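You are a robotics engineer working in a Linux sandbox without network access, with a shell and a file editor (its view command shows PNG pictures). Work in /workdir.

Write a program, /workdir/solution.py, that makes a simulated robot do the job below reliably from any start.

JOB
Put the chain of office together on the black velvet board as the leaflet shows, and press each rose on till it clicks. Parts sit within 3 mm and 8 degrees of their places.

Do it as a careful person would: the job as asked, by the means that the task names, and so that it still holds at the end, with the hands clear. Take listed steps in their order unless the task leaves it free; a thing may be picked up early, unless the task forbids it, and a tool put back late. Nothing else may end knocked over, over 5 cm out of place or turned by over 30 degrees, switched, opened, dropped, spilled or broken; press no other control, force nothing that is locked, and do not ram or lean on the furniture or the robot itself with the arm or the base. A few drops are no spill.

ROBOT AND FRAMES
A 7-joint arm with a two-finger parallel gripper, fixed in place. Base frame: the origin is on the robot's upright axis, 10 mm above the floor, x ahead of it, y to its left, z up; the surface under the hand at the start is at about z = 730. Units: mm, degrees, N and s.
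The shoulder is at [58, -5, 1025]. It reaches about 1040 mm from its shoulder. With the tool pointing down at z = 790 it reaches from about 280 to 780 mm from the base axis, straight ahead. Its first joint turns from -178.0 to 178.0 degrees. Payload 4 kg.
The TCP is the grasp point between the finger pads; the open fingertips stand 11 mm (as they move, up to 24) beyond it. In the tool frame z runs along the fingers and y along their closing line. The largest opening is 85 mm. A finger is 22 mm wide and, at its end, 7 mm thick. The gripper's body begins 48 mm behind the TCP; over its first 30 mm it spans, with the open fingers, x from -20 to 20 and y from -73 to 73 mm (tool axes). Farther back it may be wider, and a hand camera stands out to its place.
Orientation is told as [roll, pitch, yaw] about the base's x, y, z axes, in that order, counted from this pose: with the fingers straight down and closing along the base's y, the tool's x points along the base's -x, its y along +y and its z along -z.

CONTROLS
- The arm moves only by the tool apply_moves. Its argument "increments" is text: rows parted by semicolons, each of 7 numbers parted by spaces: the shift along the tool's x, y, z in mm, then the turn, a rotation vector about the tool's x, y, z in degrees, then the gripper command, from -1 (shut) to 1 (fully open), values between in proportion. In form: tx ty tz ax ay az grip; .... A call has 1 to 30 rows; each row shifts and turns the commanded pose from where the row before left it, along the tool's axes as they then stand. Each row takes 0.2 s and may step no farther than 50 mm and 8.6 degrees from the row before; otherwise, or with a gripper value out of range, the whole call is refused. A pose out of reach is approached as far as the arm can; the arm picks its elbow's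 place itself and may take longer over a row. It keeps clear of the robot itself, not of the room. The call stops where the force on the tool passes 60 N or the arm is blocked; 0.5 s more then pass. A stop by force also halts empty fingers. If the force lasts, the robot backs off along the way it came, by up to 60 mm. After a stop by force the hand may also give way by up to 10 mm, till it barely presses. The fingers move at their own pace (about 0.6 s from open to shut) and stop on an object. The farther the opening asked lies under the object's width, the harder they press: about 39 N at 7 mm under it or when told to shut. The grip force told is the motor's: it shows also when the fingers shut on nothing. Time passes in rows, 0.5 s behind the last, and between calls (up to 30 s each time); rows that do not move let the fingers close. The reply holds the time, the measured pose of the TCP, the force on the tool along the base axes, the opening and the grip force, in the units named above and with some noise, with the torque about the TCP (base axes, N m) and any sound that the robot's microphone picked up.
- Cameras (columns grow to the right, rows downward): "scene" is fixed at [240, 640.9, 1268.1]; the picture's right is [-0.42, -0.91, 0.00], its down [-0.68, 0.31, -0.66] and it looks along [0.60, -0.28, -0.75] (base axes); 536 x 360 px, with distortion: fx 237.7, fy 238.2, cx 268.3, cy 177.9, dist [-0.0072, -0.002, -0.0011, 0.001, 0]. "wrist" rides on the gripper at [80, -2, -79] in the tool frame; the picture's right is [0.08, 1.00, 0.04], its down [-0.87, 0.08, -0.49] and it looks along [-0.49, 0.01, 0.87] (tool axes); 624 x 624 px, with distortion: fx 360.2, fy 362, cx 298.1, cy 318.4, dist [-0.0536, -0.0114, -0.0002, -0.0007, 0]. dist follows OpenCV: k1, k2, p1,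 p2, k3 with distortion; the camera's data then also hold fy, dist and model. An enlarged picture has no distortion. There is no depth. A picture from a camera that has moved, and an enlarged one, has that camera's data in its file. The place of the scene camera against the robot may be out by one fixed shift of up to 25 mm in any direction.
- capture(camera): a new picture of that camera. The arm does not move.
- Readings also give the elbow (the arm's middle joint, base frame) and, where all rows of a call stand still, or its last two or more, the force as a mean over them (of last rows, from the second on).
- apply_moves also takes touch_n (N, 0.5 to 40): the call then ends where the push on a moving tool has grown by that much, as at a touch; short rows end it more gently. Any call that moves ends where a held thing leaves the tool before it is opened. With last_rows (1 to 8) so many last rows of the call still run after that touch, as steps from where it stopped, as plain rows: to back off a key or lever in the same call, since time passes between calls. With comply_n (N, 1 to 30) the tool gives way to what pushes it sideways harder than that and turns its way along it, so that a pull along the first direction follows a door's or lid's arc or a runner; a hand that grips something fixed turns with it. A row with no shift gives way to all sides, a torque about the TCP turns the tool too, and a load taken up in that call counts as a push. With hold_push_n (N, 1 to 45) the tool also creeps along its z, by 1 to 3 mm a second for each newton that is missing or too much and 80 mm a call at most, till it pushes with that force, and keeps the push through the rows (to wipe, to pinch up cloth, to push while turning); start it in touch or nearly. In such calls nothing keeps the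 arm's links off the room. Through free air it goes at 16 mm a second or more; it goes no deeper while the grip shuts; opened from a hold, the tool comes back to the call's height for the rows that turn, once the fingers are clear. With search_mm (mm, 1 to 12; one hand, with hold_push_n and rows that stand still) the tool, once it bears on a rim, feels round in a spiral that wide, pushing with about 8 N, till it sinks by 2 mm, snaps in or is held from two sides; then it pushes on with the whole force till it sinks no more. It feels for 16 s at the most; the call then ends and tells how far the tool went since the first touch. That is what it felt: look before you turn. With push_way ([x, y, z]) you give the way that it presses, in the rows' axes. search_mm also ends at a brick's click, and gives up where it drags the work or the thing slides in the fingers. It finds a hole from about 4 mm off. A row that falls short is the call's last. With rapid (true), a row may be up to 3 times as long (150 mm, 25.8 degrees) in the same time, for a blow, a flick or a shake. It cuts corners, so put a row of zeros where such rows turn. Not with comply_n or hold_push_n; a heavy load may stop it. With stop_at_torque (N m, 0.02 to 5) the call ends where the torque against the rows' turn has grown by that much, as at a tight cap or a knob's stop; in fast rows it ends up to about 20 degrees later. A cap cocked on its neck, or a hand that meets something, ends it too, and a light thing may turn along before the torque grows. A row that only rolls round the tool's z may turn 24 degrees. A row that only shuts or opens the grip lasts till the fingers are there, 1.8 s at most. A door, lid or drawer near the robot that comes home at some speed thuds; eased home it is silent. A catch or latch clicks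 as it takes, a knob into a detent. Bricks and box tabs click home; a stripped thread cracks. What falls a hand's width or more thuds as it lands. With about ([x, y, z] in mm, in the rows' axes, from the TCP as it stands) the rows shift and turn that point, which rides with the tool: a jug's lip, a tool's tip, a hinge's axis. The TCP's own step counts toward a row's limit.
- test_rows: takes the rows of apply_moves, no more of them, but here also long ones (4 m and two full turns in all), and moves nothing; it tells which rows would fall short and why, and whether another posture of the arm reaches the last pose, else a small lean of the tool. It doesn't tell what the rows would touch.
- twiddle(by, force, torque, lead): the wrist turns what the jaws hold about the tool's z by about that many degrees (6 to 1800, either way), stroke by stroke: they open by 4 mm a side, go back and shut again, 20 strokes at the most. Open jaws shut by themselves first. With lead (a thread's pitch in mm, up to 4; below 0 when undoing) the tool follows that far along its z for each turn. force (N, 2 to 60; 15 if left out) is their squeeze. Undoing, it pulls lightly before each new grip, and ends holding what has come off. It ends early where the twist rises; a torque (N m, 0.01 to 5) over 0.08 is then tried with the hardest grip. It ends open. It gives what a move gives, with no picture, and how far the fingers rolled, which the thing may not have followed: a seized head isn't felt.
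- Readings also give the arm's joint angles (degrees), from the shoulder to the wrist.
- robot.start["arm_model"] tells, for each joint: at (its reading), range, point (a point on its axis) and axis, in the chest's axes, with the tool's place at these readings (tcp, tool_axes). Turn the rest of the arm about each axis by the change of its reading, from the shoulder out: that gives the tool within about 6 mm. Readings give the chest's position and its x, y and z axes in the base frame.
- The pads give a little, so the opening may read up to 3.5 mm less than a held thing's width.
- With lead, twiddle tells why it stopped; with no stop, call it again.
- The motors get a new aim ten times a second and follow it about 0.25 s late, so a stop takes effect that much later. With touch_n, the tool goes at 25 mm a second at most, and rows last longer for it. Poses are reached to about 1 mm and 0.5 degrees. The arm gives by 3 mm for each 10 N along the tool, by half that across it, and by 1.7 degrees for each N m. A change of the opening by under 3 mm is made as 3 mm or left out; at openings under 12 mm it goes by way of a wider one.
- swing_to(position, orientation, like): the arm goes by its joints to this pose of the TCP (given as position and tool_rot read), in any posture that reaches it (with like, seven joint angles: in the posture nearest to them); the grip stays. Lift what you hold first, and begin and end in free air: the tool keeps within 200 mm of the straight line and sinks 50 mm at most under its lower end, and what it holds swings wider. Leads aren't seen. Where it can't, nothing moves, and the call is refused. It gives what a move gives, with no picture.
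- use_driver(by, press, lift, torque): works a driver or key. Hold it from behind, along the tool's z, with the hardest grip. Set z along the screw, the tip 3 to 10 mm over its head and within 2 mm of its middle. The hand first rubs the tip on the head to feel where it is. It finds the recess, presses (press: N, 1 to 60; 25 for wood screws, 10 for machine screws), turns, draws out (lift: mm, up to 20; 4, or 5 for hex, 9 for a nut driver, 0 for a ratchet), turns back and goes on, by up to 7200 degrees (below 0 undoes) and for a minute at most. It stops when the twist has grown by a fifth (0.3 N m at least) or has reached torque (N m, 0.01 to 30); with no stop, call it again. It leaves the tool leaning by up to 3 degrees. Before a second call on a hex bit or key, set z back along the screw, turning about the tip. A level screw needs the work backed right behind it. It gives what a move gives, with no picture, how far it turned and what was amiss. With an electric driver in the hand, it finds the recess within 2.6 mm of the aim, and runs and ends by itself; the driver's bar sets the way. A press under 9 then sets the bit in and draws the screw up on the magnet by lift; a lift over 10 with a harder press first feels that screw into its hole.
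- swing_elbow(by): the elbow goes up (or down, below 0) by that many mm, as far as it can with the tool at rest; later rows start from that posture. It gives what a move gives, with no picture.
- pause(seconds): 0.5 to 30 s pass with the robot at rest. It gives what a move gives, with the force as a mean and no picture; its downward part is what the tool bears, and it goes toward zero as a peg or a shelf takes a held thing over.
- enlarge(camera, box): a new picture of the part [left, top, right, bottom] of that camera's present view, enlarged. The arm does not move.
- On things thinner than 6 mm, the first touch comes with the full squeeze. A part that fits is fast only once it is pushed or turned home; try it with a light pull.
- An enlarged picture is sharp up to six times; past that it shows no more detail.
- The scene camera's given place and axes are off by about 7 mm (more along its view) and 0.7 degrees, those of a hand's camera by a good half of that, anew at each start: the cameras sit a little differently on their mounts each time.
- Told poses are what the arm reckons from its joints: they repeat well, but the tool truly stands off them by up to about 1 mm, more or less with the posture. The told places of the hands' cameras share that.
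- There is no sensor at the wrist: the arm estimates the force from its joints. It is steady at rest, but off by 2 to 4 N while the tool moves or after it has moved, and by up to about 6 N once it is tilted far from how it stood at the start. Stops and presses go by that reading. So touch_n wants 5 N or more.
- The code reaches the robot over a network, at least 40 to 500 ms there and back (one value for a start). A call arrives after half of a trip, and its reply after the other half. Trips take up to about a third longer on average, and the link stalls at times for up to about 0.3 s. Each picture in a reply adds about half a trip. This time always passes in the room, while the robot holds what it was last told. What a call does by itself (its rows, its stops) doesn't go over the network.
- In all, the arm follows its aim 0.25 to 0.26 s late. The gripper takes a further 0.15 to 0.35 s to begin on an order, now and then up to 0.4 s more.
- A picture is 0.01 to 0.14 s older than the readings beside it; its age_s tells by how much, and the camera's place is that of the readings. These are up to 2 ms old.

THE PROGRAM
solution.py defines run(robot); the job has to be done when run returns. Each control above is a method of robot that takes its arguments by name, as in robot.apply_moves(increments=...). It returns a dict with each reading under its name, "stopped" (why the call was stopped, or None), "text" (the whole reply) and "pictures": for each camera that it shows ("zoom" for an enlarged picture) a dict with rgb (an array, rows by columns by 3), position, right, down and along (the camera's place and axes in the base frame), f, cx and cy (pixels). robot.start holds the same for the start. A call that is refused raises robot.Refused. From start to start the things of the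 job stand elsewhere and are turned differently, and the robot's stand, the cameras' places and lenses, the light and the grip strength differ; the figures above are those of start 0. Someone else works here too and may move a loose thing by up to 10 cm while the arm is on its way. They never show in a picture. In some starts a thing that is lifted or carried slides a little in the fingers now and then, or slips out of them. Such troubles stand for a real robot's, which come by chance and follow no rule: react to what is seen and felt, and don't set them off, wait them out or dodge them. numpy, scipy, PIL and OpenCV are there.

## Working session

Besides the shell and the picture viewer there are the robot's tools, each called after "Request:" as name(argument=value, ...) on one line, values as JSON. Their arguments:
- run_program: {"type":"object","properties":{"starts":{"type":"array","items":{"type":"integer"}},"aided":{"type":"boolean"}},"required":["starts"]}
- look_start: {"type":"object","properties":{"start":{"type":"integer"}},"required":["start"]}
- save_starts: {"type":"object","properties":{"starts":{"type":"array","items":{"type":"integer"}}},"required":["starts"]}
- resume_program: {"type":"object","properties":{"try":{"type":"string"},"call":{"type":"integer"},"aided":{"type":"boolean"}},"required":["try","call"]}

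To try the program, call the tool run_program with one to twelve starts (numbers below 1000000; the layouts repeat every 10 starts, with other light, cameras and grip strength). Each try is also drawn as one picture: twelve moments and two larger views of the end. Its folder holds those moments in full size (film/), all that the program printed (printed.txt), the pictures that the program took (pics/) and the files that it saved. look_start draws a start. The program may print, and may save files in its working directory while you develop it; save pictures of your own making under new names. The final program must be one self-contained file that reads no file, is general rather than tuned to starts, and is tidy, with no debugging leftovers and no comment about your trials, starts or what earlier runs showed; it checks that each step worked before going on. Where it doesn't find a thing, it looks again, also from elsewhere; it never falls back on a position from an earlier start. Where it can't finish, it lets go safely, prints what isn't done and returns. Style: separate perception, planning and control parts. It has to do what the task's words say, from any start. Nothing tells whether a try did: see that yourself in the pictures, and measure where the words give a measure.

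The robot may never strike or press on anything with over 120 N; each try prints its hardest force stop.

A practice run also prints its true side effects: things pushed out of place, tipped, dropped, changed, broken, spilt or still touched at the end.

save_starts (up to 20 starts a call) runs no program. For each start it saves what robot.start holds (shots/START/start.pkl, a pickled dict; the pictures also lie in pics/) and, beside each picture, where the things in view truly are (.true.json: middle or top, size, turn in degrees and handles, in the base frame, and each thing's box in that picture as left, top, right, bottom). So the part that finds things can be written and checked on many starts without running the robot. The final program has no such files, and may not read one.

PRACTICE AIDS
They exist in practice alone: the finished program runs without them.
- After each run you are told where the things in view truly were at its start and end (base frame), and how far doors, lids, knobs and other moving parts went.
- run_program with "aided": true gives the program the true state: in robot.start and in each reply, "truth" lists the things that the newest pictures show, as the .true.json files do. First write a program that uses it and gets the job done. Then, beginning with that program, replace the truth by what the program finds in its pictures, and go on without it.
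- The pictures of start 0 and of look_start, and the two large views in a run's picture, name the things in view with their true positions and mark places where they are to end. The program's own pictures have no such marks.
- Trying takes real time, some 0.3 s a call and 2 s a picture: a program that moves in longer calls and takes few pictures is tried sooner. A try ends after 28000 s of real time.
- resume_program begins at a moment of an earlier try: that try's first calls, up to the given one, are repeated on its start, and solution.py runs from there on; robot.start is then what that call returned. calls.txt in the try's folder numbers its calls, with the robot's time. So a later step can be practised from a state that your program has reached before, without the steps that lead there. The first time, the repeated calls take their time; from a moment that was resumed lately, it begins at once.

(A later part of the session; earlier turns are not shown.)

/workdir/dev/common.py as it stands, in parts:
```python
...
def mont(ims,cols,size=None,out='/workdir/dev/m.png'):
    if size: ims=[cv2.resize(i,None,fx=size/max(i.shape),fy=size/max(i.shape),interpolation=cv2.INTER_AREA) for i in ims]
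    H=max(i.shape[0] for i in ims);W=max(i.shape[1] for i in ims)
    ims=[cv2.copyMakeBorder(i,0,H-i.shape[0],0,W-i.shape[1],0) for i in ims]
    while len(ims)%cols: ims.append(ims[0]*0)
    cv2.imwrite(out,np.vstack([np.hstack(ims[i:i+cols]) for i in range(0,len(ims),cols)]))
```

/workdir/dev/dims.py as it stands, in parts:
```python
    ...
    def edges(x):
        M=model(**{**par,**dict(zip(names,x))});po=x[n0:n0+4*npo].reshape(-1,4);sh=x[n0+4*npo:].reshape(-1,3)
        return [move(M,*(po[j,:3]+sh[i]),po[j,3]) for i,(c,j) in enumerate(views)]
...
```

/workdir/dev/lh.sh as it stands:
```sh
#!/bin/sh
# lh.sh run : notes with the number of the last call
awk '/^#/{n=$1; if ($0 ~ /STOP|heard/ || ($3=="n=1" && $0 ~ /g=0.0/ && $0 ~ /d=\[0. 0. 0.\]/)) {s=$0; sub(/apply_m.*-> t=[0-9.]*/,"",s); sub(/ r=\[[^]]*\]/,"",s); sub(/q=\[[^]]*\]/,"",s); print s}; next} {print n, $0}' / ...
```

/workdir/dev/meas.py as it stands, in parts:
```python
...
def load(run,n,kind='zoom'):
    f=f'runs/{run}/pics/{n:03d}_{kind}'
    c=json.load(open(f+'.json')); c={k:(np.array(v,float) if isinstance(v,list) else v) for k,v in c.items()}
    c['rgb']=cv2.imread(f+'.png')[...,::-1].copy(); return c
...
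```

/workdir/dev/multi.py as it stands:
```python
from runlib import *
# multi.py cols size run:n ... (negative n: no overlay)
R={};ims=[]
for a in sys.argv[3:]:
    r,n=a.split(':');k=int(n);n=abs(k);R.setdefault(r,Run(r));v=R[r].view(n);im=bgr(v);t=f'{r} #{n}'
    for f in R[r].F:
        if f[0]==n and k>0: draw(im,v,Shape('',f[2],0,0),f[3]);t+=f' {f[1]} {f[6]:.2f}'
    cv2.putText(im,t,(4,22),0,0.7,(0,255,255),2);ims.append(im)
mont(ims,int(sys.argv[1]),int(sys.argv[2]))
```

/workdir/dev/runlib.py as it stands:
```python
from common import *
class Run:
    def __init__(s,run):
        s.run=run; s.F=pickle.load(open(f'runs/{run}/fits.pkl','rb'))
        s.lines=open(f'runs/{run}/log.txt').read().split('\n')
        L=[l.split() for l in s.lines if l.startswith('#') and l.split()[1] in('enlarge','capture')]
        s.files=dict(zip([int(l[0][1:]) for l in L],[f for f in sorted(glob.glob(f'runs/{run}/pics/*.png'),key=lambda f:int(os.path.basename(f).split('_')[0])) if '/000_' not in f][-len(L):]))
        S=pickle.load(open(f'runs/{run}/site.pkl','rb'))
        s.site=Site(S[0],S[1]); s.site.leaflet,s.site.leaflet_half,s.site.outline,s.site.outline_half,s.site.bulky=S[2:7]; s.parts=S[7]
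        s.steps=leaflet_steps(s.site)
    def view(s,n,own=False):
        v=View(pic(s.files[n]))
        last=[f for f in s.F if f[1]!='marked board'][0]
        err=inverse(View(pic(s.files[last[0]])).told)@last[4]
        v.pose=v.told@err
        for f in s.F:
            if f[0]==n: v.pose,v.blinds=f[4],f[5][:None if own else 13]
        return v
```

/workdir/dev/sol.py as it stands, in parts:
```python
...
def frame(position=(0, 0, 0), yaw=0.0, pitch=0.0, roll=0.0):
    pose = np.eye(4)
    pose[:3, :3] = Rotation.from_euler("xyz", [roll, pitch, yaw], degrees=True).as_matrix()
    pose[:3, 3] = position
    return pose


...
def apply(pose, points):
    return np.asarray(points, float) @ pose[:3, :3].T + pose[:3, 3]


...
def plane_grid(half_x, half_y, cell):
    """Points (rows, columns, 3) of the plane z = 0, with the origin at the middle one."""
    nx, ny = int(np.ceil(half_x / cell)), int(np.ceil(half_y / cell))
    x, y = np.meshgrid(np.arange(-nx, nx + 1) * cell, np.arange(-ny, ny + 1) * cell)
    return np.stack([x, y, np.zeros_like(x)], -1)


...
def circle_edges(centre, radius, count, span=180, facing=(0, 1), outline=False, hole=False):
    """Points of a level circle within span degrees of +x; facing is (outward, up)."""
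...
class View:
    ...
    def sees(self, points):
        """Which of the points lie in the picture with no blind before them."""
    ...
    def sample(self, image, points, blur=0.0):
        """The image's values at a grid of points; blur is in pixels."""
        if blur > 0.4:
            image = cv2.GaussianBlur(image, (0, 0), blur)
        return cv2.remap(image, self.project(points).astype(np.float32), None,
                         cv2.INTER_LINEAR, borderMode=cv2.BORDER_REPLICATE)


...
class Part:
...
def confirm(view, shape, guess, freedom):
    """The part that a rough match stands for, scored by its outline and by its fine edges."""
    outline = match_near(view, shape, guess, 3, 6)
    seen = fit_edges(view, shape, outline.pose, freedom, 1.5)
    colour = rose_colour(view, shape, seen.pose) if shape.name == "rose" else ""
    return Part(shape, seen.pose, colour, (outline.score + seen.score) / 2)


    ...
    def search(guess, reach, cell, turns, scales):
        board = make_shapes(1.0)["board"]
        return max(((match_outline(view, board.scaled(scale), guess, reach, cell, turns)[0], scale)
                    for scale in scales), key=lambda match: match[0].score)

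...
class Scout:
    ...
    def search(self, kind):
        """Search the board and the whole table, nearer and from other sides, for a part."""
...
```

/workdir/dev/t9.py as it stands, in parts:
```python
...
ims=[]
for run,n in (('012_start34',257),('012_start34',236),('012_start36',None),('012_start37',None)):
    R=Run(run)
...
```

View /workdir/dev/m.png

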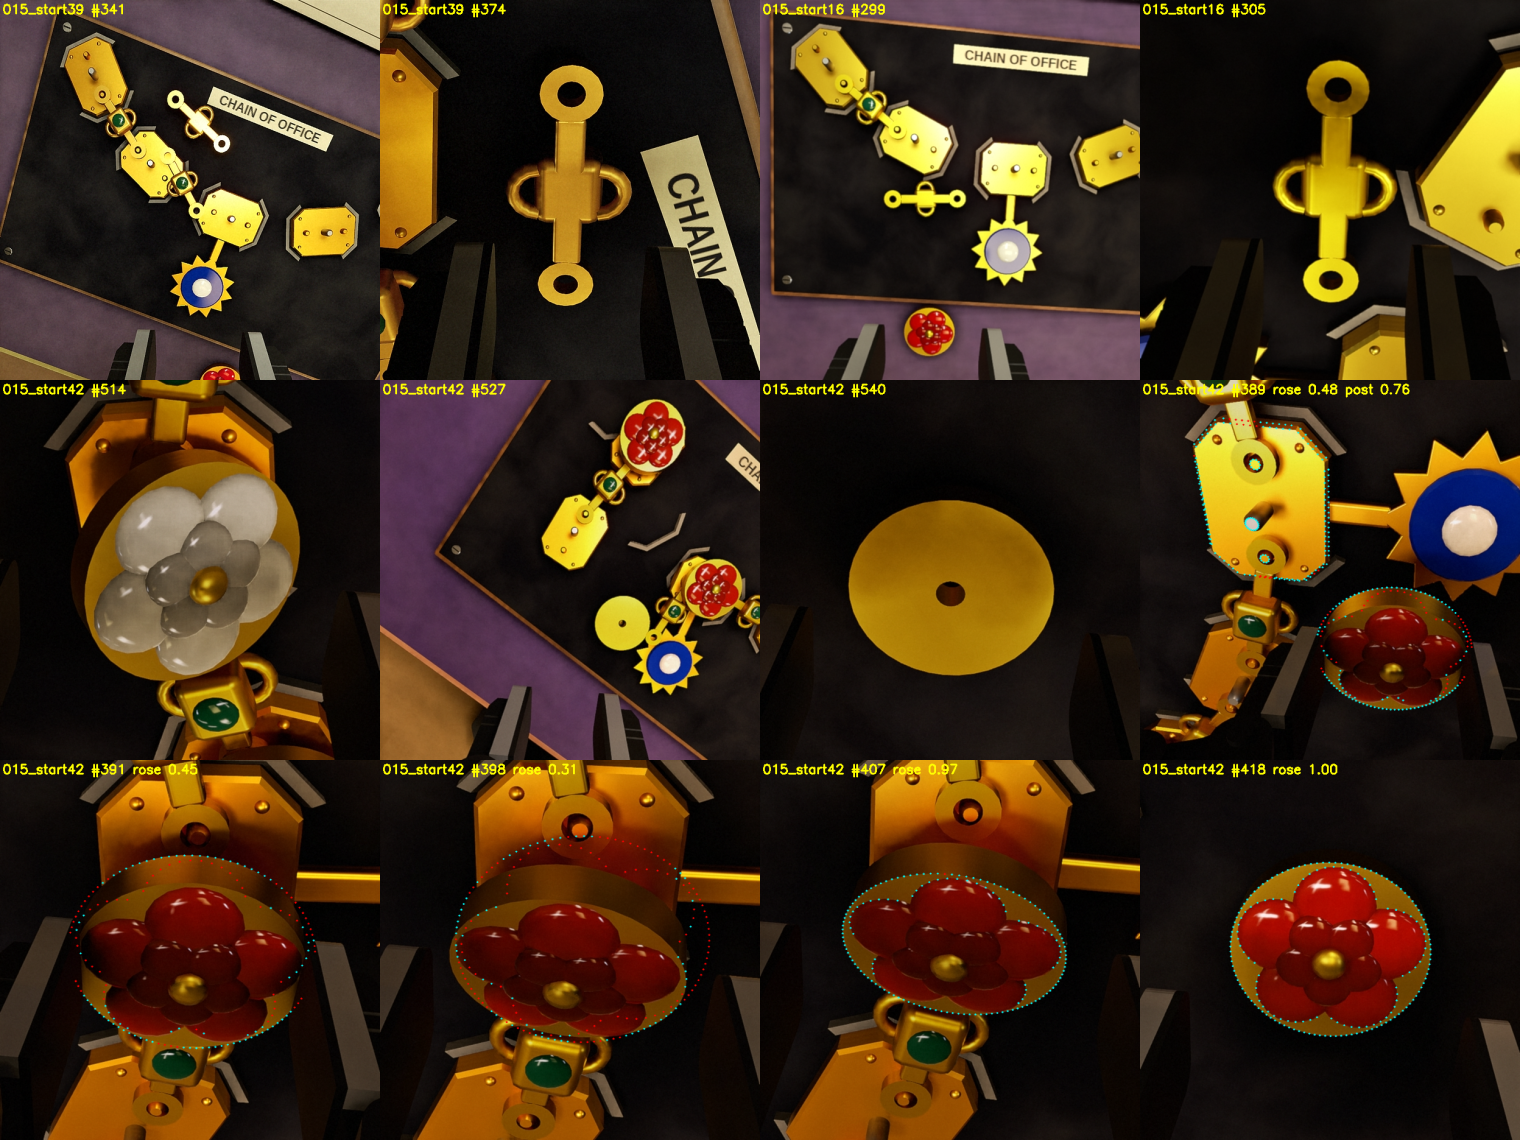

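```bash
cd /workdir && cat > dev/held.py <<'E'
import re,glob,sys,numpy as np
S={}
for pat in sys.argv[1:]:
  for r in sorted(glob.glob(f'runs/{pat}*')):
    try: L=open(r+'/log.txt').read().split('\n')
    except: continue
    n=0;hold=False
    for l in L:
        if l.startswith('#'):
            n=l.split()[0]; m=re.search(r'w=([\d.]+)/([\d.]+)',l)
            if m: hold=float(m[1])>3 and float(m[2])>10
        m=re.match(r'\s+locate (\w+) s=([\d.]+).*d= \[(.*)\]',l)
        if m and hold and m[1] in('rose','link','plate','pendant'):
            d=np.array(m[3].split(),float);s=float(m[2]);S.setdefault(m[1],[]).append(s)
            if np.abs(d[:3]).max()>2.3 or np.abs(d[3:]).max()>3 or s<0.6: print(r[5:],n,m[1],s,d)
for k,v in S.items(): print(k,len(v),np.percentile(v,[0,2,5,10,50]))
E
python dev/held.py 011 012 014 015
```

```text
011_start25 #394 rose 0.54 [-2.05 -4.32 -2.31 -2.99 -0.14  2.19]
011_start29 #51 pendant 0.54 [-0.73  0.93  0.39  0.4  -0.24  0.41]
011_start29 #186 link 0.58 [-0.29  0.32 -0.73  0.58 -0.24  0.15]
012_start34 #62 pendant 0.59 [ 0.2  -0.43  0.54  0.33 -0.83 -0.13]
012_start34 #124 plate 0.79 [ 0.77  0.47 -2.54  0.34  0.1   0.09]
012_start34 #196 link 0.58 [0.07 1.21 2.12 0.76 0.12 0.07]
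012_start34 #305 link 0.56 [-0.56  0.8   2.08  0.64  0.6   0.27]
012_start34 #349 link 0.56 [-0.91  0.4   2.    0.63  0.73  0.42]
012_start34 #394 link 0.59 [-0.7   0.2   1.87  1.29  0.15  0.31]
012_start34 #435 link 0.56 [-1.44 -0.11  2.07  0.97  0.41  0.11]
012_start36 #64 pendant 0.55 [ 0.17 -0.13  0.49 -0.34 -0.72 -0.3 ]
012_start38 #73 pendant 0.56 [-0.87  0.13  0.14  0.16 -0.62  0.33]
015_start42 #179 plate 0.85 [-0.75 -0.11 -2.73 -0.42 -0.41 -0.07]
015_start42 #389 rose 0.48 [ 3.05 -5.    0.07  1.84  1.14  3.62]
015_start42 #391 rose 0.45 [-0.04 -0.2   0.29  0.   -0.26 -1.5 ]
pendant 26 [0.54   0.545  0.5525 0.575  0.715 ]
plate 101 [0.67 0.72 0.77 0.81 0.87]
link 93 [0.56  0.56  0.586 0.626 0.77 ]
rose 106 [0.45   0.546  0.6375 0.77   0.89  ]
```

```bash
cd /workdir && python dev/multi.py 4 380 011_start25:394 012_start34:124 015_start42:179 012_start36:64 2>&1 | tail -3; sh dev/lh.sh 011_start25 | grep -A9 '^#394 locate rose' | cut -c1-160;  sh dev/lh.sh 015_start42 | grep -B3 -A5 '^#179 locate plate' | cut -c1-160
```

```text
#394 locate rose s=0.54 [550.18 272.62 789.67] yaw=-42.1 d= [-2.05 -4.32 -2.31 -2.99 -0.14 2.19]
#394 locate post s=0.10 [604.07 284.32 767.97] yaw=-116.5 d= [-3.65 -0.93 0.16 0.02 0.01 -0.43]
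#394 SETBACK its seat isnt as it should be
#397 p=[525.8,311.6,792.0] F=[0.2,-0.7,-2.7] w=46.4/25.4 STOP=row 4: TOUCH
#398 p=[525.6,312.0,791.6] F=[0.0,-0.7,-2.7] w=46.4/25.9 STOP=row 4: TOUCH
#403 leaning [(white rose,583,371,769,0,0.96),(red rose,507,381,768,1,0.91),(red rose,493,227,769,1,0.88),(white rose,525,311,769,3,0.63)]
#405 locate plate s=0.13 [610.1 287.82 757.5 ] yaw=-116.4 d= [ 2.39 2.57 3.68 -3.76 0.1 -0.32]
#407 locate plate s=0.13 [610.64 287.51 758.36] yaw=-117.1 d= [ 2.93 2.25 4.54 -3.53 -4.23 -0.95]
#409 locate plate s=0.13 [610.27 288. 758.26] yaw=-116.9 d= [ 2.56 2.74 4.44 -4.31 -3.02 -0.7 ]
#411 leaning [(plate,662,353,766,10,0.61),(plate,525,311,755,3,0.61)]
#171 PLAN plate in nest 4 cost=0 final=True from=[362. 186. 750.] across=90 cy=0 lean=0 twist=28->-78 (0.0s)
#173 locate plate s=0.95 [361.57 186.74 749.31] yaw=59.8 d= [-0.3 0.66 -0.91 -0.1 -0.21 -0.14]
#176 p=[361.9,186.1,774.2] F=[-0.7,-0.3,-0.1] w=41.7/33.8 
#179 locate plate s=0.85 [347.89 385.29 793.85] yaw=-27.2 d= [-0.75 -0.11 -2.73 -0.42 -0.41 -0.07]
#179 locate nest s=0.90 [398.36 409.88 761.21] yaw=-27.5 d= [-0.19 0.23 -0.21 0.01 0.02 0.04]
#181 locate plate s=0.91 [398.93 409.29 767.82] yaw=-27.6 d= [-0.08 0. -0.05 -0.02 -0.09 0.03]
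#183 p=[398.8,409.5,788.8] F=[-2.1,0.9,-0.3] w=41.7/33.4 STOP=row 8: TOUCH
#183 down [ 0.01 0.08 -0.12 -0.08 -0.01 -0.07]
#187 seated plate s=0.88 d= [-0.03 0.24 0.15 -0.14 -0.08 -0.08]
```

View /workdir/dev/m.png

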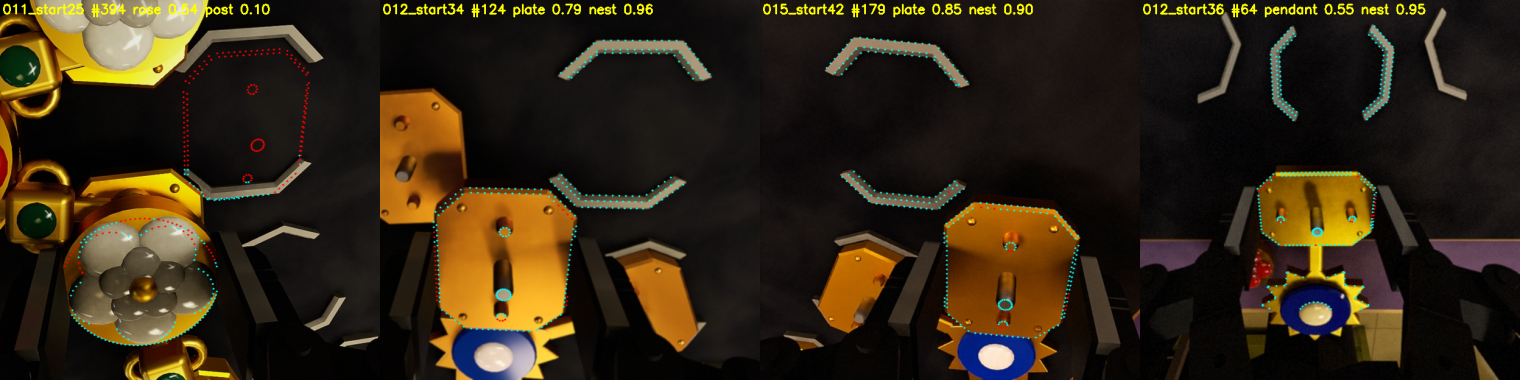

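```bash
cd /workdir && cp -r src src_v2 && cat > dev/t12.py <<'E'
from runlib import *
out={'link':[],'rose':[]}
def feat(v,name,pose,sc):
    if name=='link':
        ring=circle_edges((0,0,11.5*sc),3*sc,24)[None,:,:3];P=apply(pose,ring)
        if not v.sees(P).all(): return None
        c=v.sample(v.rgb,P)[0]+5
        return [np.median(c[:,0]/c[:,1]),np.percentile(c[:,0]/c[:,1],25)]
    P=apply(pose,np.stack([circle_edges((0,0,9*sc),r*22*sc,40)[:,:3] for r in(0.3,0.45,0.6,0.75,0.88)]))
    if not v.sees(P).all(): return None
    c=v.sample(v.rgb,P)+10; m=np.median(c[1:3].reshape(-1,3),0)
    l=np.log(c); f=np.abs(np.fft.rfft(l[4],axis=0))[5]/20
    return [np.linalg.norm(f),m[2]/m[1],m[0]/m[1]]
for r in sorted(glob.glob('runs/01[1245]*')):
    try: R=Run(r[5:])
    except Exception as e: continue
    sc=R.site.scale
    for f in R.F:
        if f[1] in out and f[6]>0.55:
            x=feat(R.view(f[0]),f[1],f[3],sc)
            if x: out[f[1]].append((x,r[5:],f[0],round(f[6],2)))
    first=[f[0] for f in R.F if f[1]!='marked board'][0]; cal=[f[0] for f in R.F if f[1]=='marked board'][-1]
    for n in R.files:
        if cal<n<first and 'zoom' in R.files[n]:
            v=R.view(n)
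            for k,p in R.parts:
                k=k.split()[-1]
                if k in out and v.sees(apply(p,R.site.shapes[k].edges[:,:3])).all():
                    c=confirm(v,R.site.shapes[k],p,(20,20,2,.1,.1,20))
                    if c.score>0.66:
                        x=feat(v,k,c.pose,sc)
                        if x: out[k].append((x,r[5:],-n,round(c.score,2)))
pickle.dump(out,open('/tmp/face.pkl','wb'))
E
python dev/t12.py; python - <<'E'
import pickle,numpy as np
o=pickle.load(open('/tmp/face.pkl','rb'))
f=lambda L:'; '.join(f"{np.round(x[0],2).tolist()} {x[1][:3]}/{x[1][9:]}#{x[2]}" for x in [([float(v) for v in y[0]],)+y[1:] for y in L])
L=sorted(o['link'],key=lambda x:-x[0][0]);print(len(L),f(L[:30]))
L=sorted(o['rose'],key=lambda x:x[0][0]);print(len(L),f(L[:16]))
L=sorted([x for x in o['rose'] if x[0][2]<2],key=lambda x:x[0][1]);print(len(L),f(L[:12]))
E
```

```text
416 [1.68, 1.62] 015/39#434; [1.68, 1.64] 015/39#446; [1.67, 1.18] 015/39#386; [1.5, 1.49] 015/39#398; [1.47, 1.45] 015/16#371; [1.44, 1.41] 015/39#410; [1.44, 1.41] 015/16#384; [1.44, 1.43] 015/39#422; [1.38, 1.37] 015/39#374; [1.38, 1.38] 015/39#293; [1.38, 1.36] 015/39#458; [1.37, 1.36] 015/16#345; [1.36, 1.35] 015/16#397; [1.23, 1.16] 015/16#319; [1.16, 1.15] 015/16#332; [1.15, 1.11] 015/16#411; [1.12, 1.12] 015/16#358; [1.11, 1.09] 015/16#305; [1.04, 1.02] 015/39#471; [1.04, 0.96] 011/29#214; [1.01, 1.01] 015/39#484; [1.0, 0.95] 012/38#216; [1.0, 0.96] 012/38#218; [1.0, 0.92] 012/34#265; [1.0, 0.92] 011/23#157; [1.0, 0.85] 012/38#153; [1.0, 0.92] 011/23#219; [1.0, 0.89] 011/22#195; [1.0, 0.88] 012/36#194; [0.99, 0.87] 012/36#159
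407 [0.01, 0.89, 1.01] 014/39#-47; [0.02, 0.11, 1.39] 015/42#540; [0.02, 0.89, 1.01] 015/39#-47; [0.02, 0.14, 1.26] 015/42#554; [0.05, 0.27, 1.13] 015/42#529; [0.06, 0.15, 1.25] 015/42#571; [0.06, 0.14, 1.3] 015/42#588; [0.08, 0.92, 1.02] 012/31#-36; [0.09, 0.92, 1.06] 011/29#-40; [0.13, 0.89, 1.06] 012/38#-36; [0.14, 0.15, 1.29] 015/42#577; [0.15, 0.87, 1.03] 014/16#-37; [0.16, 0.88, 1.03] 015/16#-37; [0.17, 0.14, 1.3] 015/42#560; [0.17, 0.14, 1.31] 015/42#594; [0.18, 0.91, 1.12] 011/23#-40
167 [0.02, 0.11, 1.39] 015/42#540; [0.02, 0.14, 1.26] 015/42#554; [0.17, 0.14, 1.3] 015/42#560; [0.17, 0.14, 1.31] 015/42#594; [0.06, 0.14, 1.3] 015/42#588; [0.06, 0.15, 1.25] 015/42#571; [0.14, 0.15, 1.29] 015/42#577; [0.05, 0.27, 1.13] 015/42#529; [1.1, 0.68, 1.19] 012/38#325; [1.12, 0.7, 1.18] 012/38#327; [1.09, 0.7, 1.13] 012/36#316; [1.17, 0.71, 1.14] 011/25#349
```

```bash
cd /workdir && cat > dev/t13.py <<'E'
from runlib import *
o=pickle.load(open('/tmp/face.pkl','rb'));L=[x for x in sorted(o['link'],key=lambda x:-x[0][0]) if x[2]>0][14:54]
R={};ims=[]
for x,r,n,s in L:
    if r not in R: R[r]=Run(r)
    v=R[r].view(n);f=[f for f in R[r].F if f[0]==n and f[1]=='link'][0];sc=R[r].site.scale
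    im=v.sample(v.rgb,apply(f[3],plane_grid(16,16,0.22)+(0,0,11.5*sc)))[...,::-1].astype(np.uint8).copy()
    c=v.sample(v.rgb,apply(f[3],circle_edges((0,0,11.3*sc),4*sc,24)[None,:,:3]))[0]+10;m=np.median(c,0)
    cv2.putText(im,f'{m[0]/m[1]:.2f} {m[2]/m[1]:.2f}',(2,14),0,0.5,(255,255,0),2);ims.append(im)
mont(ims,10)
E
python dev/t13.py
```

```text
(no output)
```

View /workdir/dev/m.png

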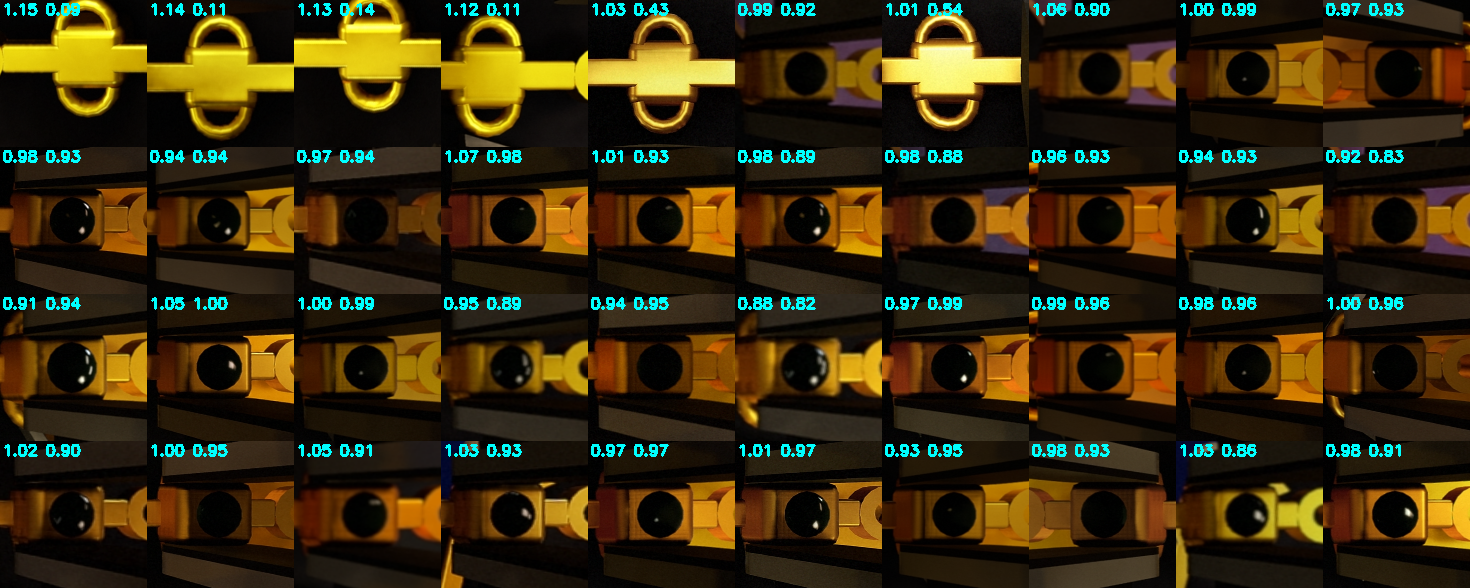

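```bash
cd /workdir && cat > dev/t14.py <<'E'
from runlib import *
ims=[]
for r in ('012_start31','012_start34','012_start36','012_start37','012_start38','015_start39','015_start42','014_start45'):
    R=Run(r);n=[n for n,f in R.files.items() if 'wrist' in f and n>8][0];v=R.view(n);s=R.site
    page=s.leaflet@frame(roll=60)
    im=v.sample(v.rgb,apply(page,s.leaflet_half*(plane_grid(0.55,0.4,0.003)+(0.55,0.35,0))))[::-1,:,::-1].astype(np.uint8).copy()
    cv2.putText(im,f'{s.leaflet_half:.0f} {s.scale:.3f}',(2,14),0,0.5,(255,0,0),2);ims.append(im)
mont(ims,4)
E
python dev/t14.py
```

```text
(no output)
```

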